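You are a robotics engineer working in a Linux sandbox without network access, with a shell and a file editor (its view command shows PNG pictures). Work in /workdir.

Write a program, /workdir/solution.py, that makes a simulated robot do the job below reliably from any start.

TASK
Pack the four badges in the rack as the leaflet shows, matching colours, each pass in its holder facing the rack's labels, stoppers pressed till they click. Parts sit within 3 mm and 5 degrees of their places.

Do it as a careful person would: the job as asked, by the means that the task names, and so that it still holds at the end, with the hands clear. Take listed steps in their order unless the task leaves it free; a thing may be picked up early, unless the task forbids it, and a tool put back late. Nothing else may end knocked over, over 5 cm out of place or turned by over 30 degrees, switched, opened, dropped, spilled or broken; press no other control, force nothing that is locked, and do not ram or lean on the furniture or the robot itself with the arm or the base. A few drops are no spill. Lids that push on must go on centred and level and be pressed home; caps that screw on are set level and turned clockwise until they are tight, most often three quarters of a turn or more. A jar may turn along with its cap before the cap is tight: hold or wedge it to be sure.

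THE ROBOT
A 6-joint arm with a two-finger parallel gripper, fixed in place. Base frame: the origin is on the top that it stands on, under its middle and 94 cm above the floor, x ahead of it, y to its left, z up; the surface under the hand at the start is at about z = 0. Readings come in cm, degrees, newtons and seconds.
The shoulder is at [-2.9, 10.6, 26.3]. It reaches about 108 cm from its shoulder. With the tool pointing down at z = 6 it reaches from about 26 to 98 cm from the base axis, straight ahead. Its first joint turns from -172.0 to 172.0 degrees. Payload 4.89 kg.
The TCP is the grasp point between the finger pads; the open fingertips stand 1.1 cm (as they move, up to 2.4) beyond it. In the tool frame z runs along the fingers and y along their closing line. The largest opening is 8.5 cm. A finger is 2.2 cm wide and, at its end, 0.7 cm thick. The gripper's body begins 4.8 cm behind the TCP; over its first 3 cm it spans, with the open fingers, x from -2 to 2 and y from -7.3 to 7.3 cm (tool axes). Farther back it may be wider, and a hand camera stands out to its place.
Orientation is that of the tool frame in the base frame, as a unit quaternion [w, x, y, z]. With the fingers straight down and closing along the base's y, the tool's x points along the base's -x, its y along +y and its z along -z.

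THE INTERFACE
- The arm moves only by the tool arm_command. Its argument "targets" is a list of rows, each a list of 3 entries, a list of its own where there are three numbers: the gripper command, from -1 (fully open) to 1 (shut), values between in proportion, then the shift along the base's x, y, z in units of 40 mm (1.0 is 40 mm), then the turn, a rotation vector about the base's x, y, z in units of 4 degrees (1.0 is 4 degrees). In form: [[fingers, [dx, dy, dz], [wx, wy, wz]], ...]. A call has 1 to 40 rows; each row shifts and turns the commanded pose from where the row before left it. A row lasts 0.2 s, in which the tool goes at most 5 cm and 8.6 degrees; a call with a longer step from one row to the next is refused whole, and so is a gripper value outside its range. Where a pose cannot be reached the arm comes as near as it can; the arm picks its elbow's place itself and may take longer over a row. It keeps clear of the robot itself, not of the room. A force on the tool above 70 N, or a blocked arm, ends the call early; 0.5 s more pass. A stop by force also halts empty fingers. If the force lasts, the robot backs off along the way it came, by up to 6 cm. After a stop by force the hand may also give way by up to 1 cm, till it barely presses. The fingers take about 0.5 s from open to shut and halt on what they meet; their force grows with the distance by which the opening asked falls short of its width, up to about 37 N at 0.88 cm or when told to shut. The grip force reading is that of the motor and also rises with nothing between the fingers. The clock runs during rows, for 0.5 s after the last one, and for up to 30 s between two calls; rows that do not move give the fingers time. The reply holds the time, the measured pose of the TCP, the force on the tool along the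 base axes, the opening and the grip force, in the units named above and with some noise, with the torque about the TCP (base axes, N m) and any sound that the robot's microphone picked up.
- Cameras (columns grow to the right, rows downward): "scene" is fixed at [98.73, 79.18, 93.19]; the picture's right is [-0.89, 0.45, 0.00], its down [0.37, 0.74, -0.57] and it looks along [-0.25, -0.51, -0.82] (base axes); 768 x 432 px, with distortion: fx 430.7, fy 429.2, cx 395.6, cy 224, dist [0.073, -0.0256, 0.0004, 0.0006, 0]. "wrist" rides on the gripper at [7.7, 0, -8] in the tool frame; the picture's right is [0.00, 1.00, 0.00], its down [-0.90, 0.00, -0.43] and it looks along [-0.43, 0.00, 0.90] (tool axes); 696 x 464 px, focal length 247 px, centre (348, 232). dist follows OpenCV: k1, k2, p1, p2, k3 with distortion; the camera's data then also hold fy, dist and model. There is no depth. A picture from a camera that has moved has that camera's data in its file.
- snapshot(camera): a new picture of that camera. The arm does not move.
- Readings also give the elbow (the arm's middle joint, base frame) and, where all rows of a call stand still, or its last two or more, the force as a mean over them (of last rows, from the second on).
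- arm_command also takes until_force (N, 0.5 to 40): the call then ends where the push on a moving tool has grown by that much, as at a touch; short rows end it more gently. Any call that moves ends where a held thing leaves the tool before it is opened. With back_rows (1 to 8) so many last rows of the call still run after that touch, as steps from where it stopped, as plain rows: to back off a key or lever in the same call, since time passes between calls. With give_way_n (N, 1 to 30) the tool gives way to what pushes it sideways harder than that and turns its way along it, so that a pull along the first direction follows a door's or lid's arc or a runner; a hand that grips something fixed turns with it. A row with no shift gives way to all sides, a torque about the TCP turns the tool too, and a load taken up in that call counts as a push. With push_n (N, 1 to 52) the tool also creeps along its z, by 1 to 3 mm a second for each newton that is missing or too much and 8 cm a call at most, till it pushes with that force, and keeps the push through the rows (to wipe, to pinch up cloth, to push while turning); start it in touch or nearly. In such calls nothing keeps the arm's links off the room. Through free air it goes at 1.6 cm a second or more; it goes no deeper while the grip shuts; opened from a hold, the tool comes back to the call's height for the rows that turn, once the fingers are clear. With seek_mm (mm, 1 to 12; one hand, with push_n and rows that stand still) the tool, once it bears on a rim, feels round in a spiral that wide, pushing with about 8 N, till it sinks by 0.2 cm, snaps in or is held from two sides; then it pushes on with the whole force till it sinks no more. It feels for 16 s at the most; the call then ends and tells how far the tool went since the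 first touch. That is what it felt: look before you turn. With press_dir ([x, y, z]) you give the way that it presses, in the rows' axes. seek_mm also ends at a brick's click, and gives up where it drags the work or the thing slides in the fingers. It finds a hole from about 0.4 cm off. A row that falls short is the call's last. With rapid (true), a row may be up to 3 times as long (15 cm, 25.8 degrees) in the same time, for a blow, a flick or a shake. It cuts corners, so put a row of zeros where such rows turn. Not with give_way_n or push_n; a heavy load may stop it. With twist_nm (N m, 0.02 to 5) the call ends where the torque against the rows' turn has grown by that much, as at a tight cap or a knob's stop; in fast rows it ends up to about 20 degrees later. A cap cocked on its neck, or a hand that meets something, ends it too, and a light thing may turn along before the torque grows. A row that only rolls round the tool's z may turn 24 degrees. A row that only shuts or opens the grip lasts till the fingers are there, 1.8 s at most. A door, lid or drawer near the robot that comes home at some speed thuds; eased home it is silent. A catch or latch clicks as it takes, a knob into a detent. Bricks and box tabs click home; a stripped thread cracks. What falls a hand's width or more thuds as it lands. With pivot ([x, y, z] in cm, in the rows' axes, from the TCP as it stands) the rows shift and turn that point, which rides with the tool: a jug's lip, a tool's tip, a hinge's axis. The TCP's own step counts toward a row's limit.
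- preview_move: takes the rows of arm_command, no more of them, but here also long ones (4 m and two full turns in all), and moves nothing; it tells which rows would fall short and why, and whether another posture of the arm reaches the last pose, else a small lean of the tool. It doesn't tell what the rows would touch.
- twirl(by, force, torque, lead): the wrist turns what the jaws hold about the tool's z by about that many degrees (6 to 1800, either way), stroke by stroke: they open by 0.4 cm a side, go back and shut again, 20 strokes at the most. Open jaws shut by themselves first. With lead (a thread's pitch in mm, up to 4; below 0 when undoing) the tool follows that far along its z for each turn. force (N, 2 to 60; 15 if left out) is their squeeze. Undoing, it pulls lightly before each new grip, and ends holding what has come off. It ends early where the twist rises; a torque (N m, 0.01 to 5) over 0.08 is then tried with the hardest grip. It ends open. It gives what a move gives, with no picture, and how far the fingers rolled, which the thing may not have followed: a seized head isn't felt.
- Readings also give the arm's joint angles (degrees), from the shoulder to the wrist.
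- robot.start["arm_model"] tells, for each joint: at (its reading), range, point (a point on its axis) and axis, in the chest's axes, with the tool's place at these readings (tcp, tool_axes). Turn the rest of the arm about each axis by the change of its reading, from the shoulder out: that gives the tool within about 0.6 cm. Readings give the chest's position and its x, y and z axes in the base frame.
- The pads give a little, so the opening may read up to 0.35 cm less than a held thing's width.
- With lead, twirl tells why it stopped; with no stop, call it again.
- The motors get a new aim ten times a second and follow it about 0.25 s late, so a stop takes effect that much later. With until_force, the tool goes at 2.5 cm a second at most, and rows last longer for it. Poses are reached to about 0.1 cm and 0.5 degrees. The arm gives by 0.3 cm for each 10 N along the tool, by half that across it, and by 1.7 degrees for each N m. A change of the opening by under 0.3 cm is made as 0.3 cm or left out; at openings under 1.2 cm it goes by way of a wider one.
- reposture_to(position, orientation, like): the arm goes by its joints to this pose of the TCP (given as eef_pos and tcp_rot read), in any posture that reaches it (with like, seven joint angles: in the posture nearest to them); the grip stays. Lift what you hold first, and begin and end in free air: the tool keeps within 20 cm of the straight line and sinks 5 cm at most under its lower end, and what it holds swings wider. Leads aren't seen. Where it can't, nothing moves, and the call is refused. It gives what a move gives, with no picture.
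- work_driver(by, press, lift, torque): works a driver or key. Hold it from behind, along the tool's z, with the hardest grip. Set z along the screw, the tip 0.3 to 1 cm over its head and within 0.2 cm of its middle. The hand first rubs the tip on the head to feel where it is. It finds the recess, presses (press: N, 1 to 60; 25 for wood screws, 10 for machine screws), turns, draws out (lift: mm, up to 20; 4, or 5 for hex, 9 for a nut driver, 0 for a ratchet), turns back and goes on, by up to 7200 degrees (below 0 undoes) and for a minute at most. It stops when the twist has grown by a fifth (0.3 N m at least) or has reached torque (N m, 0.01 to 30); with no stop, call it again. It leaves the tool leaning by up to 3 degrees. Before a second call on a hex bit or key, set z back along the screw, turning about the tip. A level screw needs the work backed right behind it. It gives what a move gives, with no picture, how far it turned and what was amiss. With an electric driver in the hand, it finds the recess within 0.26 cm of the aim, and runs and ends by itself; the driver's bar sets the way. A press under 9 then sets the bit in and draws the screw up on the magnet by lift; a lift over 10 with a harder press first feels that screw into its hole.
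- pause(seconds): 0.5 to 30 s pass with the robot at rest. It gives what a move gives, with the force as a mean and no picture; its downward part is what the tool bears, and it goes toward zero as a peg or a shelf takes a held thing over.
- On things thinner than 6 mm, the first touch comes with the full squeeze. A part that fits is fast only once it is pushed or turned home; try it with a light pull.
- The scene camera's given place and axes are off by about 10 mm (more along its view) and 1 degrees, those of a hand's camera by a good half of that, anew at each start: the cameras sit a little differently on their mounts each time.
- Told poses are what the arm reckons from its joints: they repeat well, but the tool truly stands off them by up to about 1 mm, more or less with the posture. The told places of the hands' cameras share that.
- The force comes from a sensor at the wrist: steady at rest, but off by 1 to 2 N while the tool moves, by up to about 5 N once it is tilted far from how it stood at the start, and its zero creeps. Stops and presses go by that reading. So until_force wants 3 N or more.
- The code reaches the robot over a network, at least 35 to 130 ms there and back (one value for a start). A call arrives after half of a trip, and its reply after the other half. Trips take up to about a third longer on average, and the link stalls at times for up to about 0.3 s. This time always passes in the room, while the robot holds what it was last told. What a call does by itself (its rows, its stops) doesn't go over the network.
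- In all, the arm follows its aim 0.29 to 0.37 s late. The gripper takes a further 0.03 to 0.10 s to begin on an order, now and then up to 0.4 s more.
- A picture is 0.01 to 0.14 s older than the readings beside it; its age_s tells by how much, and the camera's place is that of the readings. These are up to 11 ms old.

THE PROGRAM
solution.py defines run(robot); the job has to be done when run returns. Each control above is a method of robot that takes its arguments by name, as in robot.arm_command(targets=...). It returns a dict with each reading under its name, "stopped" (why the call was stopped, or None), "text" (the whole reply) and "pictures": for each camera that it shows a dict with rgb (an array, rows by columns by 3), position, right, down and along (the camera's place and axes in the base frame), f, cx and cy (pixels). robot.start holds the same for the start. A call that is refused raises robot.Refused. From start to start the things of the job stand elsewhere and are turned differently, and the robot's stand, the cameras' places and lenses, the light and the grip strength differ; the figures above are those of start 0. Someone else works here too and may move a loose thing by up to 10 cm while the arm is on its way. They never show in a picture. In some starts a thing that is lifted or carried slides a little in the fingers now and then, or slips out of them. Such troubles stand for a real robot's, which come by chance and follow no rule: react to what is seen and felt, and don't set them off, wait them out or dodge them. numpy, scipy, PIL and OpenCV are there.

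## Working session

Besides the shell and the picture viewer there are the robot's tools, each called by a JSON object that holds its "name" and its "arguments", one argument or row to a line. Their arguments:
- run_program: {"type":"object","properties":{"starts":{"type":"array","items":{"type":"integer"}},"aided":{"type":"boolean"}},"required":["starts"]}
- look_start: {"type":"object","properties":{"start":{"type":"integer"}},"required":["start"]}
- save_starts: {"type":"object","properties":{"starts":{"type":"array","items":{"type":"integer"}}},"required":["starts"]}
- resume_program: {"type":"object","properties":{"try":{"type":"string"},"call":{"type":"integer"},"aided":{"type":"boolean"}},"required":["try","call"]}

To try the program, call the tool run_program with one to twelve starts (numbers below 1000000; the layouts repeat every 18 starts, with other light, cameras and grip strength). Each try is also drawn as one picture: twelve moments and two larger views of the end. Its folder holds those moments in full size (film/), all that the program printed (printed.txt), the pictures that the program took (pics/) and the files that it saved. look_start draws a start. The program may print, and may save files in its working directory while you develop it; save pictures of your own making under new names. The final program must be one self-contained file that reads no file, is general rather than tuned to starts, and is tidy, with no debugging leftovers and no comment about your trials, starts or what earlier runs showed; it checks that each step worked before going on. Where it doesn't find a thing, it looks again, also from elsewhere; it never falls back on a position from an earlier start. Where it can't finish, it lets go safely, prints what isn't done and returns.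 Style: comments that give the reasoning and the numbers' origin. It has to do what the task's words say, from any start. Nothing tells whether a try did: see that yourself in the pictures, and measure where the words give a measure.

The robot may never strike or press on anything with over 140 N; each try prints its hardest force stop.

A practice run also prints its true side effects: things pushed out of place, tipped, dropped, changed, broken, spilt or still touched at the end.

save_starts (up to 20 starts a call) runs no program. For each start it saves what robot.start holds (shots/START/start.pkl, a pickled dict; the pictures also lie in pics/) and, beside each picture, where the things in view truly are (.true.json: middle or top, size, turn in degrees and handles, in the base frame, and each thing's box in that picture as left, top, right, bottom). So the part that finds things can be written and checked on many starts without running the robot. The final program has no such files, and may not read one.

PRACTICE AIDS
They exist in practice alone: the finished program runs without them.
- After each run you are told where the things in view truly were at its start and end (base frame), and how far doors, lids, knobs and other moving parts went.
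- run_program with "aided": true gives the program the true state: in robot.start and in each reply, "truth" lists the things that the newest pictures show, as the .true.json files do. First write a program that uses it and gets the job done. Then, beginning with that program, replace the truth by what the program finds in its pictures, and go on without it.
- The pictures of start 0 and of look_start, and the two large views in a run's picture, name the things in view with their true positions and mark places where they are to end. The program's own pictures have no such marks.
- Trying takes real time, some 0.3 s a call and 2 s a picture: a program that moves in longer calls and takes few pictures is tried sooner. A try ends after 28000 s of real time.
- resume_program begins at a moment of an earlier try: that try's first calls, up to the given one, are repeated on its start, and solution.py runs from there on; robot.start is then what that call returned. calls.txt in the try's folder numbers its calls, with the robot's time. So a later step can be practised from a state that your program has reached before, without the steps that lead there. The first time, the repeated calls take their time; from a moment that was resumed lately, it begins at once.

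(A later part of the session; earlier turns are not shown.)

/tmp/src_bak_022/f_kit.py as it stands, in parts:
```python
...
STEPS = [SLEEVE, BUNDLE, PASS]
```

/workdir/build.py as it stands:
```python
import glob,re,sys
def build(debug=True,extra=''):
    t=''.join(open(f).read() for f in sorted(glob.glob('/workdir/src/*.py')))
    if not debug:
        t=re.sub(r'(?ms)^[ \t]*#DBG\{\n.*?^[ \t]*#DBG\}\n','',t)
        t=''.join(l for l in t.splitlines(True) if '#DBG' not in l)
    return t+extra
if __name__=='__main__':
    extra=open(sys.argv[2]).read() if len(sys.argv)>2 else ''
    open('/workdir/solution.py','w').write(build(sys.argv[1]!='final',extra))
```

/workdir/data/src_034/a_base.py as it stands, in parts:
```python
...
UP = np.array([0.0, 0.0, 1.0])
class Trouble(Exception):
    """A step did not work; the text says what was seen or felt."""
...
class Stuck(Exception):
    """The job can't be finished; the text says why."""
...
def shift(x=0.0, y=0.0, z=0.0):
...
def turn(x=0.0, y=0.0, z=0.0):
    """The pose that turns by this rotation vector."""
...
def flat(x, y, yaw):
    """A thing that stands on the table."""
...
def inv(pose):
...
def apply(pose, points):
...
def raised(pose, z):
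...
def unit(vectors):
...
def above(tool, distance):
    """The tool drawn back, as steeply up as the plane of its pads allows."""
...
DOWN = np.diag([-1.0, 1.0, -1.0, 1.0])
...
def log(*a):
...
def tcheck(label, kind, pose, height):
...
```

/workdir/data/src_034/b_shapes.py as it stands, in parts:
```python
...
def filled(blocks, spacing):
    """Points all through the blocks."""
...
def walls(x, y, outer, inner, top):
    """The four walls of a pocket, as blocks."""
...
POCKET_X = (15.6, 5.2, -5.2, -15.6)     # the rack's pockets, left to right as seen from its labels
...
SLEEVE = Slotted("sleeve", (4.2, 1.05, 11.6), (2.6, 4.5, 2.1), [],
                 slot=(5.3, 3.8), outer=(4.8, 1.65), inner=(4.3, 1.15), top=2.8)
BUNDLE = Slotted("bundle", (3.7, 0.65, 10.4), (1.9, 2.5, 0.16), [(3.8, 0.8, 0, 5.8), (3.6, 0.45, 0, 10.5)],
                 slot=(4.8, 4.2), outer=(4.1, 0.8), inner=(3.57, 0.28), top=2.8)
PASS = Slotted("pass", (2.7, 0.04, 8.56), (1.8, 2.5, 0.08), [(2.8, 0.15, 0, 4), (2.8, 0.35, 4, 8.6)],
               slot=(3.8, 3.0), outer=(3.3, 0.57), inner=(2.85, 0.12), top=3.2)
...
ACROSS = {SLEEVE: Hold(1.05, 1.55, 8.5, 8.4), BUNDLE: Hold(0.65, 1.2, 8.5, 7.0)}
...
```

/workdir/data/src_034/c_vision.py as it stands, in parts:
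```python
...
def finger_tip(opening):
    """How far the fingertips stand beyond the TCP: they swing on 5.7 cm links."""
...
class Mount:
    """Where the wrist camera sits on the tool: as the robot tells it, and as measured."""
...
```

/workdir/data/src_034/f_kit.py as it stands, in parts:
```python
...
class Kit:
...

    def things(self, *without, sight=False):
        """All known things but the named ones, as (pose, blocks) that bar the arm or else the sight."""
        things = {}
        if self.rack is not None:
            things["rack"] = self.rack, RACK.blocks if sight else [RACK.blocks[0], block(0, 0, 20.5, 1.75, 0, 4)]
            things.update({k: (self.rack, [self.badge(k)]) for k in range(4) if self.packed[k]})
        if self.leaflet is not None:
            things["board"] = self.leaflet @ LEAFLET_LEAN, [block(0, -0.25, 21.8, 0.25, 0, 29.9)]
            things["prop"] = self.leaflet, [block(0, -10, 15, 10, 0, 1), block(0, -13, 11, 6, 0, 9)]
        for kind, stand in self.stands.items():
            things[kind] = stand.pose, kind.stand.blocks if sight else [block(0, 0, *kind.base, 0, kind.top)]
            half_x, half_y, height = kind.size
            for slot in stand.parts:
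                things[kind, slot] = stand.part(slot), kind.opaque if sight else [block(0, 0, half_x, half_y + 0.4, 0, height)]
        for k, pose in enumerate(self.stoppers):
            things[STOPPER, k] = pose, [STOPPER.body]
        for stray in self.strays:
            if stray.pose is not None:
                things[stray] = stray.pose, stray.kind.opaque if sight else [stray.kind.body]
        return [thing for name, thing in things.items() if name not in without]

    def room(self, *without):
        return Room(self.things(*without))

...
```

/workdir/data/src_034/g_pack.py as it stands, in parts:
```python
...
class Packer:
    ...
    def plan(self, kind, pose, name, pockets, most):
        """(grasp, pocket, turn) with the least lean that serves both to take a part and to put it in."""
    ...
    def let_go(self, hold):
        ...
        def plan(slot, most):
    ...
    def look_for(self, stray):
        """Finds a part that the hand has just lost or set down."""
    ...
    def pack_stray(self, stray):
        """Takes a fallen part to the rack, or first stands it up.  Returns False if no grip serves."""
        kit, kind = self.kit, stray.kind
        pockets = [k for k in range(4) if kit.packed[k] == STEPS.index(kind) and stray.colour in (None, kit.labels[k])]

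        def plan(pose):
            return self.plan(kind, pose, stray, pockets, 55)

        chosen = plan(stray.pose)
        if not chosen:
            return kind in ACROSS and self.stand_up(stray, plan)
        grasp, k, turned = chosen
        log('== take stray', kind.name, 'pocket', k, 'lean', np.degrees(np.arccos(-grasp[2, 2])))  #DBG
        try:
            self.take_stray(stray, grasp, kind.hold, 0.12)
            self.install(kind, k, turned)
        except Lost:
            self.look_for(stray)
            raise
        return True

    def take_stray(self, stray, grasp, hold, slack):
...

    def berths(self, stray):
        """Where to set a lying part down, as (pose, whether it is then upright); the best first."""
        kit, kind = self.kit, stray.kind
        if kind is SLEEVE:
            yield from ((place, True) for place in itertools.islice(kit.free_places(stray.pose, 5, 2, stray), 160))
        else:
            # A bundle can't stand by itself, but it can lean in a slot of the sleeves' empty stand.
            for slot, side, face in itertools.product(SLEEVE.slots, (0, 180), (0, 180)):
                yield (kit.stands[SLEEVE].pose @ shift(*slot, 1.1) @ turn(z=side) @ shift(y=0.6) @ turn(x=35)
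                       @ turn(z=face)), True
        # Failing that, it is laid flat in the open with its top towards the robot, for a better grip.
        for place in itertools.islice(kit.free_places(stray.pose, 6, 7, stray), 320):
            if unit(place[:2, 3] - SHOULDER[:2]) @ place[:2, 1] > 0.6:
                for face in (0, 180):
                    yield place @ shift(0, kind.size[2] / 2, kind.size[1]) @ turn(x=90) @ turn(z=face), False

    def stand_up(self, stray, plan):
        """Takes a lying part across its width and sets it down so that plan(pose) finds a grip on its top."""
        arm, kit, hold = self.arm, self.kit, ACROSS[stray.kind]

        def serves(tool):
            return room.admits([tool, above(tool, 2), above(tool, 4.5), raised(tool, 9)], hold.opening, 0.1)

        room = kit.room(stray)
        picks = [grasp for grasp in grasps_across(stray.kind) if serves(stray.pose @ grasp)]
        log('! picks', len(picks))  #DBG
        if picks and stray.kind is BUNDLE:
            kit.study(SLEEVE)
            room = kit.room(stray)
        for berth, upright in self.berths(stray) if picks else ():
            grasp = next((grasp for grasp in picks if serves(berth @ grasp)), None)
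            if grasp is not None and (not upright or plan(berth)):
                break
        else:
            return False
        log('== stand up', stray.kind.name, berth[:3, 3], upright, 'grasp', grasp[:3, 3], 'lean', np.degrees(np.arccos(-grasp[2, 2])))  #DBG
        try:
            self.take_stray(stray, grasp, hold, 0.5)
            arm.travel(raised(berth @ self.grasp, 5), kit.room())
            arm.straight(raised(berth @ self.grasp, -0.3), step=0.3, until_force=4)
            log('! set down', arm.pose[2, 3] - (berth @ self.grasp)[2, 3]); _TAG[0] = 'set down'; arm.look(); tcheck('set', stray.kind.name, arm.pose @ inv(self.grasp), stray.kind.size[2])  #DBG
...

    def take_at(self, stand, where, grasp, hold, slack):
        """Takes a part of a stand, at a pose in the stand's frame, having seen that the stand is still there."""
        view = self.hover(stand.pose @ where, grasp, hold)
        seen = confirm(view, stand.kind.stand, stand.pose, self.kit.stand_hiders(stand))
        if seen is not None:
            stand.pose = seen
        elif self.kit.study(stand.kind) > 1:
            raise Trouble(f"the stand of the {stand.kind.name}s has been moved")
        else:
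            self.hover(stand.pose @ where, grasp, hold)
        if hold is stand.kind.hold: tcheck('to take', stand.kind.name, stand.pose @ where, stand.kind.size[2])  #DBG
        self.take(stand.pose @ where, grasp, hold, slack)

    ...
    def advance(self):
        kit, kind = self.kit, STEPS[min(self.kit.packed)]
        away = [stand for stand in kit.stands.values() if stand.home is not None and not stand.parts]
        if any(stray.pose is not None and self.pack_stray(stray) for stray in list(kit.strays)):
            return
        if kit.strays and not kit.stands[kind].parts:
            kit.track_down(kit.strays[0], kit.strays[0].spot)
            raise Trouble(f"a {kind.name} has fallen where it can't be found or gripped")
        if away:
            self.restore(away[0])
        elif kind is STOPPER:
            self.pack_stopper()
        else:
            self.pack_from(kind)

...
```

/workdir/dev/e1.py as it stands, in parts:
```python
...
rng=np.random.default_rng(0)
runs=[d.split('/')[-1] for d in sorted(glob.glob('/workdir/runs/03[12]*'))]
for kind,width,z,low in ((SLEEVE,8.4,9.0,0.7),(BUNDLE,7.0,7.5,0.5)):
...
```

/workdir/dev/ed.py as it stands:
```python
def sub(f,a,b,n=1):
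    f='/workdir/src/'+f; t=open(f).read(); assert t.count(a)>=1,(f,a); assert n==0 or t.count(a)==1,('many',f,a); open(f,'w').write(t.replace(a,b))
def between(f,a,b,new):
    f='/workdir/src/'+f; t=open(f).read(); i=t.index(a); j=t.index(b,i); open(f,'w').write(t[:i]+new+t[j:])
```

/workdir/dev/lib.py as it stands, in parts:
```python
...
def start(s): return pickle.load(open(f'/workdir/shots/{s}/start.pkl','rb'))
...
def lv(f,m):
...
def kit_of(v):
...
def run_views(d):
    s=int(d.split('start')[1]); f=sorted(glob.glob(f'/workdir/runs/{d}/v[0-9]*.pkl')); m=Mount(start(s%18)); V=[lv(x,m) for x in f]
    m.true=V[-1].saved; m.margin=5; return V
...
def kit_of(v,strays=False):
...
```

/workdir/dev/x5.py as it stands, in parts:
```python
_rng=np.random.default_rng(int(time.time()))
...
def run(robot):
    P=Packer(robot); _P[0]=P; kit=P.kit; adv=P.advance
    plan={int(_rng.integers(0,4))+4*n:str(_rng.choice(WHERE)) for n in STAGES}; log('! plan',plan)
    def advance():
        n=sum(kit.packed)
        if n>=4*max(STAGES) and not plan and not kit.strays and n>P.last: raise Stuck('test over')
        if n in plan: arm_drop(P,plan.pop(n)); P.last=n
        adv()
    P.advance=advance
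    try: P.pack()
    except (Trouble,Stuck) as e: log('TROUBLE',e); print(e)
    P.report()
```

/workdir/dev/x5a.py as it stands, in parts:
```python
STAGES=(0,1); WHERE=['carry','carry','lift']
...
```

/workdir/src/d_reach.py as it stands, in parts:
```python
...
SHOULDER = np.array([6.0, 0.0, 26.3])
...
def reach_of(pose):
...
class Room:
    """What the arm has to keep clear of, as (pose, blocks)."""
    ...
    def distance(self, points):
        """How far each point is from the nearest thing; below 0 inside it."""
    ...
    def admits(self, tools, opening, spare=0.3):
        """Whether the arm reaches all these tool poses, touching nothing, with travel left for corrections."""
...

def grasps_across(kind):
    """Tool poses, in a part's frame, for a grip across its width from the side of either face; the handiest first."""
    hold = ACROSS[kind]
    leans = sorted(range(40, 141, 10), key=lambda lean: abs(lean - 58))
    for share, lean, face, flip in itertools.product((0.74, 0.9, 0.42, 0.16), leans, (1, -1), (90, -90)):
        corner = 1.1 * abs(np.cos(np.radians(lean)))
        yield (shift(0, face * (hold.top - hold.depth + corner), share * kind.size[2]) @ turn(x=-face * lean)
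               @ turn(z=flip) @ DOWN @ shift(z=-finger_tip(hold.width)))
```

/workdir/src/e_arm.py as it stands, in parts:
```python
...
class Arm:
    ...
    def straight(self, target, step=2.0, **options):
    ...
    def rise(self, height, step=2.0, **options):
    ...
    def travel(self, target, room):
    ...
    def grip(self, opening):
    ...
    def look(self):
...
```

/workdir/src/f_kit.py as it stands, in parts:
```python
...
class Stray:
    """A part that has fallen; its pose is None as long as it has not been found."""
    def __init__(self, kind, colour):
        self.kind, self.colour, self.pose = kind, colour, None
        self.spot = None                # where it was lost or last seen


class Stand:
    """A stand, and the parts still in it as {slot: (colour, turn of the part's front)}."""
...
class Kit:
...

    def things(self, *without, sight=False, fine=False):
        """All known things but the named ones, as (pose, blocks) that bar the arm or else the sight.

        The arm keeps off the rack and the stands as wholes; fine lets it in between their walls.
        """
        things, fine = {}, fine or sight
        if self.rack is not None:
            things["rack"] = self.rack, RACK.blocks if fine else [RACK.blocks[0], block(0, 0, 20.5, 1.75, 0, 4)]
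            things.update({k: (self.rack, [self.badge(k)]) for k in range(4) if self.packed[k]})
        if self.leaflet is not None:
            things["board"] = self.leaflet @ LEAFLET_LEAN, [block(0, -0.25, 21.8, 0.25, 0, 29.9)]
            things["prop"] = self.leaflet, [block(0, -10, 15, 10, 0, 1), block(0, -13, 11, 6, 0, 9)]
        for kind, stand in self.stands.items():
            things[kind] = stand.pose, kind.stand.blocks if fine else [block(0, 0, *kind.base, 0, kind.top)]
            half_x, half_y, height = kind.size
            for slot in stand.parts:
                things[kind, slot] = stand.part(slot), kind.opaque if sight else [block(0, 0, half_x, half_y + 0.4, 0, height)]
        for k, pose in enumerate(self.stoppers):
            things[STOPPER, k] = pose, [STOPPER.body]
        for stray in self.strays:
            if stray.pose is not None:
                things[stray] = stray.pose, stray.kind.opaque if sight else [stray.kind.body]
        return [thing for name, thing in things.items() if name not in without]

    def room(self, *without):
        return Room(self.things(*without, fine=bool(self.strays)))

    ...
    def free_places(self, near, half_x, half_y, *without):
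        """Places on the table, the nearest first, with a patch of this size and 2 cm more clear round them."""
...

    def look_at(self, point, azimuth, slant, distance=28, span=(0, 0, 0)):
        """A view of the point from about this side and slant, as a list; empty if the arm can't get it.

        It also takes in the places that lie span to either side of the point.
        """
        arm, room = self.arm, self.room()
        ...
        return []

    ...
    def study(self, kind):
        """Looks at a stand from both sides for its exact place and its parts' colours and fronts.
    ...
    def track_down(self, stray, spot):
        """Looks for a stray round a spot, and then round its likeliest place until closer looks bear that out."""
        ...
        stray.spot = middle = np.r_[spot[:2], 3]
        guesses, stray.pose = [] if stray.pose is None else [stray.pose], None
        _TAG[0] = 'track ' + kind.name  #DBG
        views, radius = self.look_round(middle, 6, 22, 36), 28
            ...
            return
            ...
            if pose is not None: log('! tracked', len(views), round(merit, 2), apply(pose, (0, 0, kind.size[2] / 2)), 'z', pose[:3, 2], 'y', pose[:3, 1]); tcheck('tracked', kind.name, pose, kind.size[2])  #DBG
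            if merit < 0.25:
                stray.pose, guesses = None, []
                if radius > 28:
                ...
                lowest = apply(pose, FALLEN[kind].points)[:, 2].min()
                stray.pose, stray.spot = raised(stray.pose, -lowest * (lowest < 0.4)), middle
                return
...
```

```bash
cd /workdir/dev; python - <<'E'
from ed import *
sub('f_kit.py','''    def things(self, *without, sight=False, fine=False):
        """All known things but the named ones, as (pose, blocks) that bar the arm or else the sight.

        The arm keeps off the rack and the stands as wholes; fine lets it in between their walls.
        """
        things, fine = {}, fine or sight
''','''    def things(self, *without, sight=False):
        """All known things but the named ones, as (pose, blocks) that bar the arm or else the sight."""
        # The arm keeps off the rack and the stands as wholes, unless a fallen part may lie between their walls.
        things, fine = {}, sight or self.strays
''')
sub('f_kit.py','Room(self.things(*without, fine=bool(self.strays)))','Room(self.things(*without))')
t=open('../src/d_reach.py').read(); t=t[:t.index('def grasps_across')]+'''def grasps_fallen(kind):
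    """(tool pose in the part's frame, hold) for a fallen part, the handiest first: on its faces from
    a side edge, or across its width from a face.  The hand leans from the part's top by 40 degrees or more."""
    leans = sorted(range(40, 141, 10), key=lambda lean: abs(lean - 58))
    ways = [(kind.hold, 90, kind.size[0] - kind.hold.depth, 0)]
    if kind in ACROSS:
        ways.append((ACROSS[kind], 0, ACROSS[kind].top - ACROSS[kind].depth, 90))
    for (hold, bearing, tips, roll), share, lean in itertools.product(ways, (0.74, 0.9, 0.42, 0.16), leans):
        corner = 1.1 * abs(np.cos(np.radians(lean)))
        for side, flip in itertools.product((0, 180), repeat=2):
            yield (turn(z=bearing + side) @ shift(0, tips + corner, share * kind.size[2]) @ turn(x=-lean)
                   @ turn(z=90 + flip) @ DOWN @ shift(z=-finger_tip(hold.width))), hold
'''
t=t.replace('ways = [(kind.hold, 90, kind.size[0] - kind.hold.depth, 0)]','ways = [(kind.hold, 90, kind.size[0] - kind.hold.depth)]').replace('ACROSS[kind].top - ACROSS[kind].depth, 90))','ACROSS[kind].top - ACROSS[kind].depth))').replace('(hold, bearing, tips, roll)','(hold, bearing, tips)')
open('../src/d_reach.py','w').write(t)

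between('g_pack.py','    def berths(self, stray):','    def take_at(self','''    def berths(self, stray):
        """Where to set a fallen part down, as (pose, the ways in which it may then stand); the best first."""
        kit, kind = self.kit, stray.kind
        if kind is SLEEVE:
            yield from ((place, [place]) for place in itertools.islice(kit.free_places(stray.pose, 5, 2, stray), 160))
        else:
            # A flat part stands in the gap between two slots of the sleeves' empty stand, and leans either way.
            for y, side in itertools.product((0, -3.8, 3.8), (-90, 90)):
                place = kit.stands[SLEEVE].pose @ shift(0, y, 1.0) @ turn(z=side)
                yield place, [place @ turn(x=lean) for lean in (-20, 20)]
        # Failing that, it is laid down in the open with its top towards the robot, for a better grip.
        rests = [(0, kind.size[1]), (180, kind.size[1])] * (kind in ACROSS) + [(90, 4.2), (270, 4.2)] * (kind is SLEEVE)
        for place in itertools.islice(kit.free_places(stray.pose, 6, 7, stray), 320):
            if unit(place[:2, 3] - SHOULDER[:2]) @ place[:2, 1] > 0.6:
                for face, z in rests:
                    yield place @ shift(0, kind.size[2] / 2, z) @ turn(x=90) @ turn(z=face), []

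    def stand_up(self, stray, plan):
        """Takes a fallen part by any grip and sets it down so that plan(pose) finds a grip on its top."""
        def serves(pose, grasp, hold):
            tool = pose @ grasp
            return room.admits([tool, above(tool, 2), above(tool, 4.5), raised(tool, 9)], hold.opening, 0.1)

        kit, room = self.kit, self.kit.room(stray)
        picks = [pick for pick in grasps_fallen(stray.kind) if serves(stray.pose, *pick)]
        log('! picks', len(picks))  #DBG
        if picks and stray.kind is not SLEEVE:
            kit.study(SLEEVE)
            room = kit.room(stray)
        for berth, stances in self.berths(stray) if picks else ():
            pick = next((pick for pick in picks if serves(berth, *pick)), None)
            if pick and (not stances or any(plan(pose) for pose in stances)):
                break
        else:
            return False
        log('== stand up', stray.kind.name, berth[:3, 3], [bool(plan(p)) for p in stances], 'grasp', pick[0][:3, 3], 'lean', np.degrees(np.arccos(-pick[0][2, 2])))  #DBG
        try:
            self.take_stray(stray, *pick, 0.5)
            self.set_down(berth)
            _TAG[0] = 'set down'; self.arm.look(); tcheck('set', stray.kind.name, self.arm.pose @ inv(self.grasp), stray.kind.size[2])  #DBG
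            self.let_go(pick[1])
            stray.pose = berth
        except Lost as loss:
            print("Setback:", loss)
        self.look_for(stray)
        return True

    def set_down(self, berth):
        """Lowers the held part to a touch; if it lands on a gap's wall, it tries to either side."""
        arm = self.arm
        arm.travel(raised(berth @ self.grasp, 5), self.kit.room())
        for aside in (0, 0.4, -0.4, 0.8, -0.8):
            tool = berth @ shift(y=aside) @ self.grasp
            arm.straight(raised(tool, 3))
            arm.straight(raised(tool, -0.4), step=0.3, until_force=4)
            log('! set down', aside, arm.pose[2, 3] - tool[2, 3])  #DBG
            if arm.pose[2, 3] < tool[2, 3] + 1:
                return
            arm.rise(1)

''')
E
cat > e2.py <<'E'
# offline: how often does the planning find a way for a lying part?
from lib import *
import lib
lib.log=lambda *a:None
rng=np.random.default_rng(int(sys.argv[2]) if len(sys.argv)>2 else 0)
runs=[d.split('/')[-1] for d in sorted(glob.glob('/workdir/runs/03[12]*'))]
kind={K.name:K for K in STEPS}[sys.argv[1]]
tot=collections.Counter()
class A: joints=np.array([0,0,100,100,90,0.])
for d in runs:
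    f=sorted(glob.glob(f'/workdir/runs/{d}/v[0-9]*.pkl')); s=int(d.split('start')[1]); m=Mount(start(s%18))
    v=next(v for v in (lv(x,m) for x in f[17:]) if v.tag=='placed '+kind.name); kit=kit_of(v); res=[]
    P=Packer.__new__(Packer); P.kit=kit; P.arm=A(); kit.study=lambda K:None
    for n in range(4):
        k=int(rng.integers(4)); kit.packed=[STEPS.index(kind)+int(rng.integers(2)) for _ in range(4)]; kit.packed[k]=STEPS.index(kind); kit.strays=[]
        room=kit.room()
        for _ in range(200):
            a=rng.random()**2; c=(1-a)*kit.stands[kind].pose[:3,3]+a*apply(kit.rack,(POCKET_X[k],0,0))+np.r_[rng.normal(0,9,2),0]
            pose=flat(c[0],c[1],rng.uniform(0,360))@shift(z=kind.size[1])@turn(x=rng.choice([-90,90]))@shift(z=-kind.size[2]/2)
            if room.distance(apply(pose,filled([kind.body],1.5))*(1,1,0)+UP).min()>0.2: break
        st=Stray(kind,None if kind is SLEEVE else kit.labels[k]); st.pose=pose; kit.strays=[st]
        t0=time.time(); out=''
        def fin(*a): raise StopIteration
        P.take_stray=lambda *a:None; P.install=fin; P.set_down=lambda b:None; P.let_go=lambda h:None; P.look_for=lambda s:None; A.look=lambda s:None; A.pose=np.eye(4); P.grasp=np.eye(4); lib.tcheck=lambda *a:None
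        try:
            for it in range(4):
                if not P.pack_stray(st): out+='x'; break
                up=st.pose[2,2]>0.9; out+='U' if up else 'L'
                if up and kind is not SLEEVE: st.pose=st.pose@turn(x=rng.choice([-17,17]))
        except StopIteration: out+='!'
        tot[out]+=1; res.append(f'{out}({reach_of(pose):.0f},{time.time()-t0:.0f}s)')
    print(d,*res,flush=True)
print(kind.name,dict(tot))
E
(timeout 550 python e2.py sleeve > /tmp/e2s.txt 2>&1 &) ; timeout 550 python e2.py bundle > /tmp/e2b.txt 2>&1; sleep 3; cat /tmp/e2s.txt /tmp/e2b.txt
```

```text
031_start20 x(104,0s) x(104,0s) U!(84,3s) U!(105,1s)
031_start23 U!(94,1s) LU!(68,11s) U!(73,2s) U!(66,2s)
031_start26 x(97,0s) U!(64,2s) U!(66,2s) x(104,0s)
031_start27 U!(99,1s) U!(92,2s) U!(90,2s) U!(105,1s)
031_start29 U!(78,1s) U!(85,1s) U!(66,2s) LU!(100,4s)
031_start31 U!(83,1s) U!(87,5s) U!(70,2s) U!(72,2s)
032_start18 U!(103,1s) U!(68,2s) U!(81,2s) U!(90,2s)
032_start19 U!(86,4s) U!(96,1s) U!(82,2s) U!(91,4s)
032_start22 U!(69,2s) U!(77,2s) U!(85,2s) x(41,7s)
032_start24 U!(57,3s) U!(88,2s) U!(88,3s) LU!(92,7s)
032_start28 U!(105,2s) U!(56,2s) U!(89,3s) U!(80,2s)
031_start20 U!(73,1s) U!(96,1s) x(100,0s) LU!(93,3s)
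031_start23 x(111,0s) U!(94,1s) x(115,0s) x(107,0s)
031_start26 U!(70,1s) x(98,3s) x(98,0s) U!(80,1s)
031_start27 x(109,0s) U!(86,2s) LLLL(100,7s) x(111,0s)
031_start29 x(104,0s) x(96,0s) x(114,0s) x(105,0s)
031_start31 U!(100,1s) x(91,0s) U!(83,1s) x(114,0s)
032_start18 x(100,0s) x(111,0s) x(103,0s) LLU!(81,6s)
032_start19 x(101,0s) U!(79,1s) LU!(82,3s) U!(78,2s)
032_start22 x(39,2s) x(47,1s) x(36,3s) Lx(67,5s)
032_start24 LU!(92,3s) x(108,0s) x(100,0s) x(106,0s)
032_start28 U!(81,2s) x(92,4s) U!(73,1s) x(97,3s)
032_start30 U!(64,2s) x(108,0s) U!(78,1s) U!(76,2s)
032_start32 x(54,3s) U!(66,1s) U!(83,2s) x(88,5s)
032_start33 x(106,0s) U!(99,1s) x(101,0s) U!(81,2s)
032_start34 x(118,0s) U!(87,1s) x(105,0s) LU!(85,4s)
032_start35 x(103,0s) x(115,0s) x(109,0s) U!(88,1s)
bundle {'U!': 21, 'x': 36, 'LU!': 4, 'LLLL': 1, 'LLU!': 1, 'Lx': 1}
```

```bash
cd /workdir/dev; tail -7 /tmp/e2s.txt; python - <<'E'
from ed import *
between('g_pack.py','    def berths(self, stray):','''        try:
            self.take_stray(stray, *pick''','''    def berths(self, stray, plan):
        """Places to stand a fallen part up in, from which plan(pose) finds a grip on its top."""
        kit = self.kit
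        if stray.kind is SLEEVE:
            return list(filter(plan, itertools.islice(kit.handy_places(stray, 5, 2), 64)))
        # A flat part stands in the gap between two slots of the sleeves' empty stand, and leans either way.
        kit.study(SLEEVE)
        gaps = [kit.stands[SLEEVE].pose @ shift(0, y, 1.0) @ turn(z=side) for y in (0, -3.8, 3.8) for side in (-90, 90)]
        return [place for place in gaps if any(plan(place @ turn(x=lean)) for lean in (-20, 20))]

    def beds(self, stray):
        """Places to lay a fallen part down in the open: on either face, and a sleeve on either side too."""
        half_x, half_y, height = stray.kind.size
        rests = {SLEEVE: (0, 180, 90, 270), BUNDLE: (0, 180), PASS: ()}[stray.kind]
        for place, rest in itertools.product(itertools.islice(self.kit.handy_places(stray, 6, 7), 240), rests):
            yield place @ shift(0, height / 2, half_x if rest % 180 else half_y) @ turn(x=90) @ turn(z=rest)

    def stand_up(self, stray, plan):
        """Stands a fallen part up; if no grip serves for that, lays it where one does.  Returns whether it could."""
        def serves(pose, grasp, hold):
            tool = pose @ grasp
            return room.admits([tool, above(tool, 2), above(tool, 4.5), raised(tool, 9)], hold.opening, 0.1)

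        def moves(places):
            return ((place, pick) for place in places for pick in picks if serves(place, *pick))

        room, grips = self.kit.room(stray), list(grasps_fallen(stray.kind))
        picks = [grip for grip in grips if serves(stray.pose, *grip)]
        log('! picks', len(picks))  #DBG
        if not picks:
            return False
        berths = self.berths(stray, plan)
        room = self.kit.room(stray)
        berth, pick = next(moves(berths), (None, None))
        if not pick:
            onward = [grip for grip in grips if any(serves(place, *grip) for place in berths)]
            log('! onward', len(berths), len(onward))  #DBG
            beds = (bed for bed in self.beds(stray) if any(serves(bed, *grip) for grip in onward))
            berth, pick = next(moves(beds), (None, None))
        if not pick:
            return False
        log('== stand up', stray.kind.name, berth[:3, 3], berth[2, 2], 'grasp', pick[0][:3, 3], 'lean', np.degrees(np.arccos(-pick[0][2, 2])))  #DBG
''')
sub('f_kit.py','''    def look_at(self, point''','''    def handy_places(self, stray, half_x, half_y):
        """Free places for a stray, beginning in its direction at the middle of the arm's reach."""
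        spot = SHOULDER[:2] + 65 * unit(stray.pose[:2, 3] - SHOULDER[:2])
        return self.free_places(flat(*spot, 0), half_x, half_y, stray)

    def look_at(self, point''')
E
sed -i 's/^lib.log=.*/LG=[]; lib.log=lambda *a:LG.append(a[1:]) if a[0] in ("! picks","! onward") else None/; s/tot\[out\]+=1; res.append(f.{out}(/tot[out]+=1; out+=str(LG).replace(" ","") if out[-1]=="x" and LG[-1]!=(0,) else ""; LG.clear(); res.append(f'"'"'{out}(/' e2.py; sed -i 's/>0.2: break/>0.2 and reach_of(pose)<102: break/' e2.py
(timeout 550 python e2.py sleeve > /tmp/e2s.txt 2>&1 &) ; timeout 550 python e2.py bundle > /tmp/e2b.txt 2>&1; sleep 3; cat /tmp/e2s.txt /tmp/e2b.txt
```

```text
032_start22 U!(69,2s) U!(77,2s) U!(85,2s) x(41,7s)
032_start24 U!(57,3s) U!(88,2s) U!(88,3s) LU!(92,7s)
032_start28 U!(105,2s) U!(56,2s) U!(89,3s) U!(80,2s)
032_start30 U!(59,4s) U!(51,2s) U!(64,3s) U!(50,2s)
032_start32 U!(99,1s) U!(67,2s) U!(87,4s) x(100,0s)
032_start33 U!(77,2s) LU!(89,7s) U!(73,2s) U!(76,2s)
032_start34 x(102,0s) U!(64,3s) U!(101,3s) x(99,1s)
031_start20 x(96,1s) U!(81,16s) U!(86,13s) U!(81,7s)
031_start23 x(95,0s) U!(87,10s) U!(63,11s) LU!(99,38s)
031_start26 x[(11,),(64,128)](87,32s) U!(79,11s) U!(52,13s) U!(77,10s)
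031_start27 U!(90,9s) U!(66,12s) U!(92,8s) LU!(96,31s)
032_start35 LU!(88,15s) U!(61,3s) U!(93,3s) LU!(88,15s)
sleeve {'x': 8, 'U!': 50, 'LU!': 6}
031_start20 U!(73,2s) U!(96,2s) x(100,0s) LU!(93,12s)
031_start23 LU!(92,14s) UUU!(96,12s) UU!(96,7s) UUUU(91,16s)
031_start26 U!(97,1s) U!(71,2s) U!(80,2s) x(88,1s)
031_start27 x(99,1s) U!(96,1s) U!(95,1s) LU!(95,8s)
031_start29 UU!(77,4s) x(100,0s) LU!(71,9s) LU!(98,9s)
031_start31 U!(95,2s) U!(102,1s) x(95,0s) x[(7,),(6,88)](96,10s)
032_start18 x(98,0s) LU!(99,8s) LU!(94,8s) LU!(102,10s)
032_start19 LU!(81,10s) U!(80,2s) x(100,0s) LU!(87,8s)
032_start22 U!(48,2s) U!(58,1s) x[(5,),(6,66)](57,6s) U!(51,2s)
032_start24 U!(88,2s) LU!(77,9s) LU!(97,8s) U!(78,1s)
032_start28 x[(1,),(6,98)](80,7s) x[(6,),(6,98)](94,6s) U!(101,1s) U!(90,1s)
032_start30 x[(38,),(6,106)](79,9s) U!(85,1s) U!(78,1s) U!(92,2s)
032_start32 U!(96,1s) U!(67,1s) U!(94,2s) U!(58,2s)
032_start33 U!(85,1s) U!(93,1s) U!(84,1s) U!(70,1s)
032_start34 LU!(97,6s) LU!(81,6s) LU!(78,7s) U!(73,1s)
032_start35 U!(84,1s) U!(89,1s) U!(102,1s) x(99,0s)
bundle {'U!': 32, 'x': 13, 'LU!': 15, 'UUU!': 1, 'UU!': 2, 'UUUU': 1}
```

```bash
cd /workdir/dev; pkill -f e2.py; python - <<'E'
from ed import *
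sub('g_pack.py','''        gaps = [kit.stands[SLEEVE].pose @ shift(0, y, 1.0) @ turn(z=side) for y in (0, -3.8, 3.8) for side in (-90, 90)]
        return [place for place in gaps if any(plan(place @ turn(x=lean)) for lean in (-20, 20))]
''','''        gaps = [kit.stands[SLEEVE].pose @ shift(0, y, 1.0) @ turn(z=side) for y in (0, -3.8, 3.8) for side in (-90, 90)]
        ways = [(place, [lean for lean in (-20, 20) if plan(place @ turn(x=lean))]) for place in gaps]
        # Where only one way will do, it is set down with a bias to that side.
        return [place @ turn(x=0.3 * sum(leans)) for count in (2, 1) for place, leans in ways if len(leans) == count]
''')
sub('g_pack.py','raised(tool, 9)], hold.opening, 0.1)','raised(tool, 9)], hold.opening, 0.05)')
sub('g_pack.py','''        """Takes a fallen part to the rack, or first stands it up.  Returns False if no grip serves."""
        kit, kind = self.kit, stray.kind
''','''        """Takes a fallen part to the rack, or first stands it up.  Returns False if no grip serves."""
        kit, kind, stray.fresh = self.kit, stray.kind, False
''')
sub('g_pack.py','return kind in ACROSS and self.stand_up(stray, plan)','return self.stand_up(stray, plan)')
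sub('g_pack.py','''        if any(stray.pose is not None and self.pack_stray(stray) for stray in list(kit.strays)):
            return
        if kit.strays and not kit.stands[kind].parts:
            kit.track_down(kit.strays[0], kit.strays[0].spot)
            raise Trouble(f"a {kind.name} has fallen where it can't be found or gripped")
        if away:
''','''        if any(stray.fresh and self.pack_stray(stray) for stray in list(kit.strays)):
            return
        if kit.strays and not kit.stands[kind].parts:
            # With its neighbours gone, a part may be easier to see and to grip.
            stray = min(kit.strays, key=lambda stray: stray.searches)
            stray.searches += 1
            if stray.searches > 2:
                raise Stuck(f"a {kind.name} has fallen where it can't be found or gripped")
            kit.track_down(stray, stray.spot)
        elif away:
''')
sub('f_kit.py','''        self.spot = None                # where it was lost or last seen
''','''        self.spot = None                # where it was lost or last seen
        self.fresh = False              # whether it has just been seen, so that its pose can be trusted
        self.searches = 0               # how often it was sought again, with nothing else left to do
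''')
sub('f_kit.py','''        guesses, stray.pose = [] if stray.pose is None else [stray.pose], None
''','''        guesses = [] if stray.pose is None else [stray.pose @ turn(x=lean) for lean in range(-27, 28, 9)]
        stray.pose, stray.fresh = None, False
''')
sub('f_kit.py','stray.pose, stray.spot = raised(stray.pose, -lowest * (lowest < 0.4)), middle','stray.pose, stray.spot, stray.fresh = raised(stray.pose, -lowest * (lowest < 0.4)), middle, True')
sub('f_kit.py','            if merit < 0.25:\n','            if merit < (0.2 if len(views) < 8 else 0.32):\n')
E
sed -n '/def track_down/,$p' ../src/f_kit.py; cat x5a.py | head -3
```

```text
    def track_down(self, stray, spot):
        """Looks for a stray round a spot, and then round its likeliest place until closer looks bear that out."""
        kind, colour = stray.kind, stray.colour
        things, hiders = self.things(stray), self.hiders(stray)
        stray.spot = middle = np.r_[spot[:2], 3]
        guesses = [] if stray.pose is None else [stray.pose @ turn(x=lean) for lean in range(-27, 28, 9)]
        stray.pose, stray.fresh = None, False
        _TAG[0] = 'track ' + kind.name  #DBG
        views, radius = self.look_round(middle, 6, 22, 36), 28
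        if self.back_in_stand(stray, views):
            return
        for slant in (30, 14, 38, 20, 26, None):
            guesses += guess_fallen(views, kind, things, stray.spot, radius)
            merit, pose = fit_fallen(views, kind, guesses, Room(things), hiders,
                                     lambda pose: likeness(views, kind, colour, pose, hiders))
            if pose is not None: log('! tracked', len(views), round(merit, 2), apply(pose, (0, 0, kind.size[2] / 2)), 'z', pose[:3, 2], 'y', pose[:3, 1]); tcheck('tracked', kind.name, pose, kind.size[2])  #DBG
            if merit < (0.2 if len(views) < 8 else 0.32):
                stray.pose, guesses = None, []
                if radius > 28:
                    return
                views, radius = views + self.sweep(66, 45, 20), 50
                continue
            before, middle = middle, apply(pose, (0, 0, kind.size[2] / 2))
            vote = facing(views, kind, pose, hiders) if kind in MARKS else 1
            borne_out = stray.pose is not None and np.linalg.norm(middle - before) < 1 and abs(vote) > 0.4
            stray.pose = pose if vote > 0 else pose @ turn(z=180)
            if borne_out:
                # Whatever reaches down to the table rests on it.
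                lowest = apply(pose, FALLEN[kind].points)[:, 2].min()
                stray.pose, stray.spot, stray.fresh = raised(stray.pose, -lowest * (lowest < 0.4)), middle, True
                return
            if slant:
                guesses = [pose]
                views += self.look_round(middle, 4, slant, 26)
        stray.pose = None
STAGES=(0,1); WHERE=['carry','carry','lift']
_rng=np.random.default_rng(int(time.time()))
def let_fall(arm,poses,j):
```

```bash
cd /workdir; python - <<'E'
t=open('dev/x5.py').read()
t=t.replace("plan={int(_rng.integers(0,4))+4*n:str(_rng.choice(WHERE)) for n in STAGES}","plan={int(k)+4*n:str(_rng.choice(WHERE)) for n in STAGES for k in _rng.permutation(4)[:COUNT]}")
t=t.replace("if n in plan: arm_drop","if n in plan and not any(s.fresh for s in kit.strays): arm_drop")
open('dev/x5.py','w').write(t)
E
(echo "STAGES=(0,); WHERE=['carry']; COUNT=3"; cat dev/x5.py) > dev/x5a.py; python build.py dbg dev/x5a.py; python -c "import ast;ast.parse(open('solution.py').read())"
```

```text
(no output)
```

{"name": "run_program", "arguments": {
  "starts": [1,2,7,8,10],
  "aided": true
}}

```text
start 1: the program ran to its end; ended at 938 s after 292 calls; force stops 0; side effects: none; picture: runs/035_start1/film.png
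truly, at the start (base frame, cm): clear badge sleeve middle [69.7, -20.5, 6.8], turned 64.0 degrees; orange lanyard bundle middle [82.3, 47.5, 6.2], turned 96.0 degrees; visitor pass middle [65.9, 25.2, 5.3], turned 89.0 degrees; clear badge sleeve middle [74.4, -11.0, 6.8], turned 64.0 degrees; black lanyard bundle middle [90.6, 48.5, 6.2], turned 96.0 degrees; staff pass middle [59.9, 25.3, 5.3], turned 89.0 degrees; clear badge sleeve middle [62.9, -17.1, 6.8], turned 64.0 degrees; blue lanyard bundle middle [81.2, 57.1, 6.2], turned 96.0 degrees; contractor pass middle [65.7, 17.6, 5.3], turned 89.0 degrees; clear badge sleeve middle [67.6, -7.6, 6.8], turned 64.0 degrees; green lanyard bundle middle [89.5, 58.0, 6.2], turned 96.0 degrees; press pass middle [60.0, 17.7, 5.3], turned 89.0 degrees; sleeve stopper middle [77.1, 16.9, 0.9], turned -115.0 degrees; sleeve stopper middle [95.2, 7.2, 0.9], turned -112.0 degrees; sleeve stopper middle [63.7, 5.3, 0.9], turned -82.0 degrees; sleeve stopper middle [74.9, 5.1, 0.9], turned 33.0 degrees
truly, at the end (base frame, cm): clear badge sleeve middle [85.1, 14.7, 7.0], turned -90.0 degrees; orange lanyard bundle middle [82.3, 47.5, 6.2], turned 96.0 degrees; visitor pass middle [65.9, 25.2, 5.3], turned 89.0 degrees; black lanyard bundle middle [90.6, 48.5, 6.2], turned 96.0 degrees; staff pass middle [59.9, 25.3, 5.3], turned 89.0 degrees; clear badge sleeve middle [85.1, 35.6, 7.0], turned -90.0 degrees; blue lanyard bundle middle [81.2, 57.1, 6.2], turned 96.0 degrees; contractor pass middle [65.7, 17.6, 5.3], turned 89.0 degrees; clear badge sleeve middle [85.1, 25.2, 7.0], turned 90.0 degrees; green lanyard bundle middle [89.5, 58.0, 6.2], turned 96.0 degrees; press pass middle [60.0, 17.7, 5.3], turned 89.0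 degrees; sleeve stopper middle [77.1, 16.9, 0.9], turned -115.0 degrees; sleeve stopper middle [94.5, 6.3, 0.9], turned -114.0 degrees; sleeve stopper middle [63.7, 5.3, 0.9], turned -82.0 degrees; sleeve stopper middle [74.9, 5.1, 0.9], turned 33.0 degrees; badge packing rack middle [85.1, 20.0, 2.0], turned 90.0 degrees
Setback: a part slipped out of the fingers
Setback: a part slipped out of the fingers
Setback: a part slipped out of the fingers
test over
Not done: badge 1 of 4 lacks its sleeve, bundle, pass, stopper
Not done: badge 2 of 4 lacks its bundle, pass, stopper
Not done: badge 3 of 4 lacks its bundle, pass, stopper
Not done: badge 4 of 4 lacks its bundle, pass, stopper

start 2: the program ran to its end; ended at 942 s after 313 calls; force stops 0; side effects: none; picture: runs/035_start2/film.png
truly, at the start (base frame, cm): clear badge sleeve middle [103.5, 6.9, 6.8], turned 115.0 degrees; orange lanyard bundle middle [52.4, 59.2, 6.2], turned 155.0 degrees; visitor pass middle [59.7, 40.2, 5.3], turned 136.0 degrees; clear badge sleeve middle [99.0, 16.5, 6.8], turned 115.0 degrees; black lanyard bundle middle [56.0, 66.7, 6.2], turned 155.0 degrees; staff pass middle [55.5, 35.9, 5.3], turned 136.0 degrees; clear badge sleeve middle [96.7, 3.7, 6.8], turned 115.0 degrees; blue lanyard bundle middle [43.7, 63.3, 6.2], turned 155.0 degrees; contractor pass middle [65.1, 34.9, 5.3], turned 136.0 degrees; clear badge sleeve middle [92.2, 13.3, 6.8], turned 115.0 degrees; green lanyard bundle middle [47.3, 70.9, 6.2], turned 155.0 degrees; press pass middle [61.1, 30.8, 5.3], turned 136.0 degrees; sleeve stopper middle [73.4, 12.1, 0.9], turned -94.0 degrees; sleeve stopper middle [79.2, 2.3, 0.9], turned 41.0 degrees; sleeve stopper middle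 [68.9, 25.9, 0.9], turned -173.0 degrees; sleeve stopper middle [60.9, 17.9, 0.9], turned -20.0 degrees
truly, at the end (base frame, cm): clear badge sleeve middle [70.6, 42.7, 7.0], turned 135.0 degrees; orange lanyard bundle middle [52.4, 59.2, 6.2], turned 155.0 degrees; visitor pass middle [59.7, 40.2, 5.3], turned 136.0 degrees; clear badge sleeve middle [78.0, 35.3, 7.0], turned 135.0 degrees; black lanyard bundle middle [56.0, 66.7, 6.2], turned 155.0 degrees; staff pass middle [55.5, 35.9, 5.3], turned 136.0 degrees; clear badge sleeve middle [96.6, -15.1, 1.1], turned -69.0 degrees; blue lanyard bundle middle [43.7, 63.3, 6.2], turned 155.0 degrees; contractor pass middle [65.1, 34.9, 5.3], turned 136.0 degrees; clear badge sleeve middle [85.4, 27.9, 7.0], turned -45.0 degrees; green lanyard bundle middle [47.3, 70.9, 6.2], turned 155.0 degrees; press pass middle [61.1, 30.8, 5.3], turned 136.0 degrees; sleeve stopper middle [73.4, 12.1, 0.9], turned -94.0 degrees; sleeve stopper middle [79.2, 2.3, 0.9], turned 41.0 degrees; sleeve stopper middle [68.9, 25.9, 0.9], turned -173.0 degrees; sleeve stopper middle [60.9, 17.9, 0.9], turned -20.0 degrees
Setback: a part slipped out of the fingers
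Setback: a part slipped out of the fingers
Setback: the fingers landed on something
a sleeve has fallen where it can't be found or gripped
Not done: badge 1 of 4 lacks its bundle, pass, stopper
Not done: badge 2 of 4 lacks its bundle, pass, stopper
Not done: badge 3 of 4 lacks its bundle, pass, stopper
Not done: badge 4 of 4 lacks its sleeve, bundle, pass, stopper

start 7: the program ran to its end; ended at 811 s after 254 calls; force stops 0; side effects: none; picture: runs/035_start7/film.png
truly, at the start (base frame, cm): clear badge sleeve middle [100.0, 10.1, 6.8], turned 121.0 degrees; orange lanyard bundle middle [52.5, 66.6, 6.2], turned 130.0 degrees; visitor pass middle [47.7, 46.7, 5.3], turned 149.0 degrees; clear badge sleeve middle [94.5, 19.2, 6.8], turned 121.0 degrees; black lanyard bundle middle [59.0, 71.9, 6.2], turned 130.0 degrees; staff pass middle [44.6, 41.5, 5.3], turned 149.0 degrees; clear badge sleeve middle [93.5, 6.2, 6.8], turned 121.0 degrees; blue lanyard bundle middle [46.4, 74.0, 6.2], turned 130.0 degrees; contractor pass middle [54.2, 42.8, 5.3], turned 149.0 degrees; clear badge sleeve middle [88.0, 15.3, 6.8], turned 121.0 degrees; green lanyard bundle middle [52.8, 79.3, 6.2], turned 130.0 degrees; press pass middle [51.3, 37.9, 5.3], turned 149.0 degrees; sleeve stopper middle [67.7, 22.2, 0.9], turned 81.0 degrees; sleeve stopper middle [63.7, 31.2, 0.9], turned -84.0 degrees; sleeve stopper middle [78.9, 22.5, 0.9], turned -120.0 degrees; sleeve stopper middle [98.4, 42.3, 0.9], turned 50.0 degrees
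truly, at the end (base frame, cm): clear badge sleeve middle [102.9, 34.2, 1.1], turned 29.0 degrees; orange lanyard bundle middle [52.5, 66.6, 6.2], turned 130.0 degrees; visitor pass middle [47.7, 46.7, 5.3], turned 149.0 degrees; clear badge sleeve middle [70.7, 49.7, 7.0], turned 135.0 degrees; black lanyard bundle middle [59.0, 71.9, 6.2], turned 130.0 degrees; staff pass middle [44.6, 41.5, 5.3], turned 149.0 degrees; clear badge sleeve middle [78.0, 42.3, 7.0], turned -45.0 degrees; blue lanyard bundle middle [46.4, 74.0, 6.2], turned 130.0 degrees; contractor pass middle [54.2, 42.8, 5.3], turned 149.0 degrees; clear badge sleeve middle [85.3, 35.0, 7.0], turned 136.0 degrees; green lanyard bundle middle [52.8, 79.3, 6.2], turned 130.0 degrees; press pass middle [51.3, 37.9, 5.3], turned 149.0 degrees; sleeve stopper middle [67.7, 22.2, 0.9], turned 81.0 degrees; sleeve stopper middle [63.7, 31.2, 0.9], turned -84.0 degrees; sleeve stopper middle [78.9, 22.5, 0.9], turned -120.0 degrees; sleeve stopper middle [98.4, 42.3, 0.9], turned 50.0 degrees
Setback: a part slipped out of the fingers
Setback: a part slipped out of the fingers
Setback: a part slipped out of the fingers
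a sleeve has fallen where it can't be found or gripped
Not done: badge 1 of 4 lacks its bundle, pass, stopper
Not done: badge 2 of 4 lacks its bundle, pass, stopper
Not done: badge 3 of 4 lacks its bundle, pass, stopper
Not done: badge 4 of 4 lacks its sleeve, bundle, pass, stopper

start 8: the program ran to its end; ended at 935 s after 300 calls; force stops 0; side effects: none; picture: runs/035_start8/film.png
truly, at the start (base frame, cm): clear badge sleeve middle [78.0, -22.3, 6.8], turned 84.0 degrees; orange lanyard bundle middle [67.3, 50.5, 6.2], turned 77.0 degrees; visitor pass middle [74.5, 36.1, 5.3], turned 99.0 degrees; clear badge sleeve middle [79.1, -11.7, 6.8], turned 84.0 degrees; black lanyard bundle middle [75.5, 48.6, 6.2], turned 77.0 degrees; staff pass middle [68.6, 35.2, 5.3], turned 99.0 degrees; clear badge sleeve middle [70.4, -21.5, 6.8], turned 84.0 degrees; blue lanyard bundle middle [69.5, 59.9, 6.2], turned 77.0 degrees; contractor pass middle [75.7, 28.6, 5.3], turned 99.0 degrees; clear badge sleeve middle [71.5, -11.0, 6.8], turned 84.0 degrees; green lanyard bundle middle [77.7, 58.0, 6.2], turned 77.0 degrees; press pass middle [70.0, 27.7, 5.3], turned 99.0 degrees; sleeve stopper middle [61.1, 4.5, 0.9], turned 159.0 degrees; sleeve stopper middle [62.7, -5.2, 0.9], turned -111.0 degrees; sleeve stopper middle [91.4, -19.4, 0.9], turned 81.0 degrees; sleeve stopper middle [60.3, 19.3, 0.9], turned 74.0 degrees
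truly, at the end (base frame, cm): clear badge sleeve middle [85.1, 14.8, 7.0], turned 90.0 degrees; orange lanyard bundle middle [67.3, 50.5, 6.2], turned 77.0 degrees; visitor pass middle [74.5, 36.1, 5.3], turned 99.0 degrees; clear badge sleeve middle [73.1, 3.9, 5.8], turned 0.0 degrees; black lanyard bundle middle [75.5, 48.6, 6.2], turned 77.0 degrees; staff pass middle [68.6, 35.2, 5.3], turned 99.0 degrees; clear badge sleeve middle [85.1, 25.2, 7.0], turned 90.0 degrees; blue lanyard bundle middle [69.5, 59.9, 6.2], turned 77.0 degrees; contractor pass middle [75.7, 28.6, 5.3], turned 99.0 degrees; clear badge sleeve middle [85.1, 35.6, 7.0], turned 90.0 degrees; green lanyard bundle middle [77.7, 58.0, 6.2], turned 77.0 degrees; press pass middle [70.0, 27.7, 5.3], turned 99.0 degrees; sleeve stopper middle [61.1, 4.5, 0.9], turned 159.0 degrees; sleeve stopper middle [62.7, -5.2, 0.9], turned -111.0 degrees; sleeve stopper middle [91.4, -19.4, 0.9], turned 81.0 degrees; sleeve stopper middle [60.3, 19.3, 0.9], turned 74.0 degrees
Setback: a part slipped out of the fingers
Setback: a part slipped out of the fingers
a sleeve has fallen where it can't be found or gripped
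Not done: badge 1 of 4 lacks its sleeve, bundle, pass, stopper
Not done: badge 2 of 4 lacks its bundle, pass, stopper
Not done: badge 3 of 4 lacks its bundle, pass, stopper
Not done: badge 4 of 4 lacks its bundle, pass, stopper

start 10: the program ran to its end; ended at 815 s after 270 calls; force stops 0; side effects: none; picture: runs/035_start10/film.png
truly, at the start (base frame, cm): clear badge sleeve middle [69.7, -20.6, 6.8], turned 85.0 degrees; orange lanyard bundle middle [69.2, 54.2, 6.2], turned 55.0 degrees; visitor pass middle [58.8, 37.6, 5.3], turned 126.0 degrees; clear badge sleeve middle [70.7, -10.0, 6.8], turned 85.0 degrees; black lanyard bundle middle [76.1, 49.4, 6.2], turned 55.0 degrees; staff pass middle [53.9, 34.1, 5.3], turned 126.0 degrees; clear badge sleeve middle [62.1, -19.8, 6.8], turned 85.0 degrees; blue lanyard bundle middle [74.7, 62.0, 6.2], turned 55.0 degrees; contractor pass middle [63.3, 31.4, 5.3], turned 126.0 degrees; clear badge sleeve middle [63.1, -9.3, 6.8], turned 85.0 degrees; green lanyard bundle middle [81.6, 57.2, 6.2], turned 55.0 degrees; press pass middle [58.6, 28.1, 5.3], turned 126.0 degrees; sleeve stopper middle [58.3, 17.2, 0.9], turned 161.0 degrees; sleeve stopper middle [71.0, 15.1, 0.9], turned -171.0 degrees; sleeve stopper middle [54.2, -1.2, 0.9], turned -114.0 degrees; sleeve stopper middle [64.8, 1.7, 0.9], turned 129.0 degrees
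truly, at the end (base frame, cm): clear badge sleeve middle [80.1, 4.4, 7.0], turned 90.0 degrees; orange lanyard bundle middle [69.2, 54.2, 6.2], turned 55.0 degrees; visitor pass middle [58.8, 37.6, 5.3], turned 126.0 degrees; clear badge sleeve middle [65.8, -16.9, 5.2], turned -148.0 degrees; black lanyard bundle middle [76.1, 49.4, 6.2], turned 55.0 degrees; staff pass middle [53.9, 34.1, 5.3], turned 126.0 degrees; clear badge sleeve middle [80.1, 25.2, 7.0], turned 90.0 degrees; blue lanyard bundle middle [74.7, 62.0, 6.2], turned 55.0 degrees; contractor pass middle [63.3, 31.4, 5.3], turned 126.0 degrees; clear badge sleeve middle [80.2, 35.5, 7.0], turned 90.0 degrees; green lanyard bundle middle [81.6, 57.2, 6.2], turned 55.0 degrees; press pass middle [58.6, 28.1, 5.3], turned 126.0 degrees; sleeve stopper middle [58.3, 17.2, 0.9], turned 161.0 degrees; sleeve stopper middle [71.0, 15.1, 0.9], turned -171.0 degrees; sleeve stopper middle [54.2, -1.2, 0.9], turned -114.0 degrees; sleeve stopper middle [64.8, 1.7, 0.9], turned 129.0 degrees
Setback: a part slipped out of the fingers
Setback: a part slipped out of the fingers
Setback: the fingers landed on something
a sleeve has fallen where it can't be found or gripped
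Not done: badge 1 of 4 lacks its bundle, pass, stopper
Not done: badge 2 of 4 lacks its sleeve, bundle, pass, stopper
Not done: badge 3 of 4 lacks its bundle, pass, stopper
Not done: badge 4 of 4 lacks its bundle, pass, stopper
```

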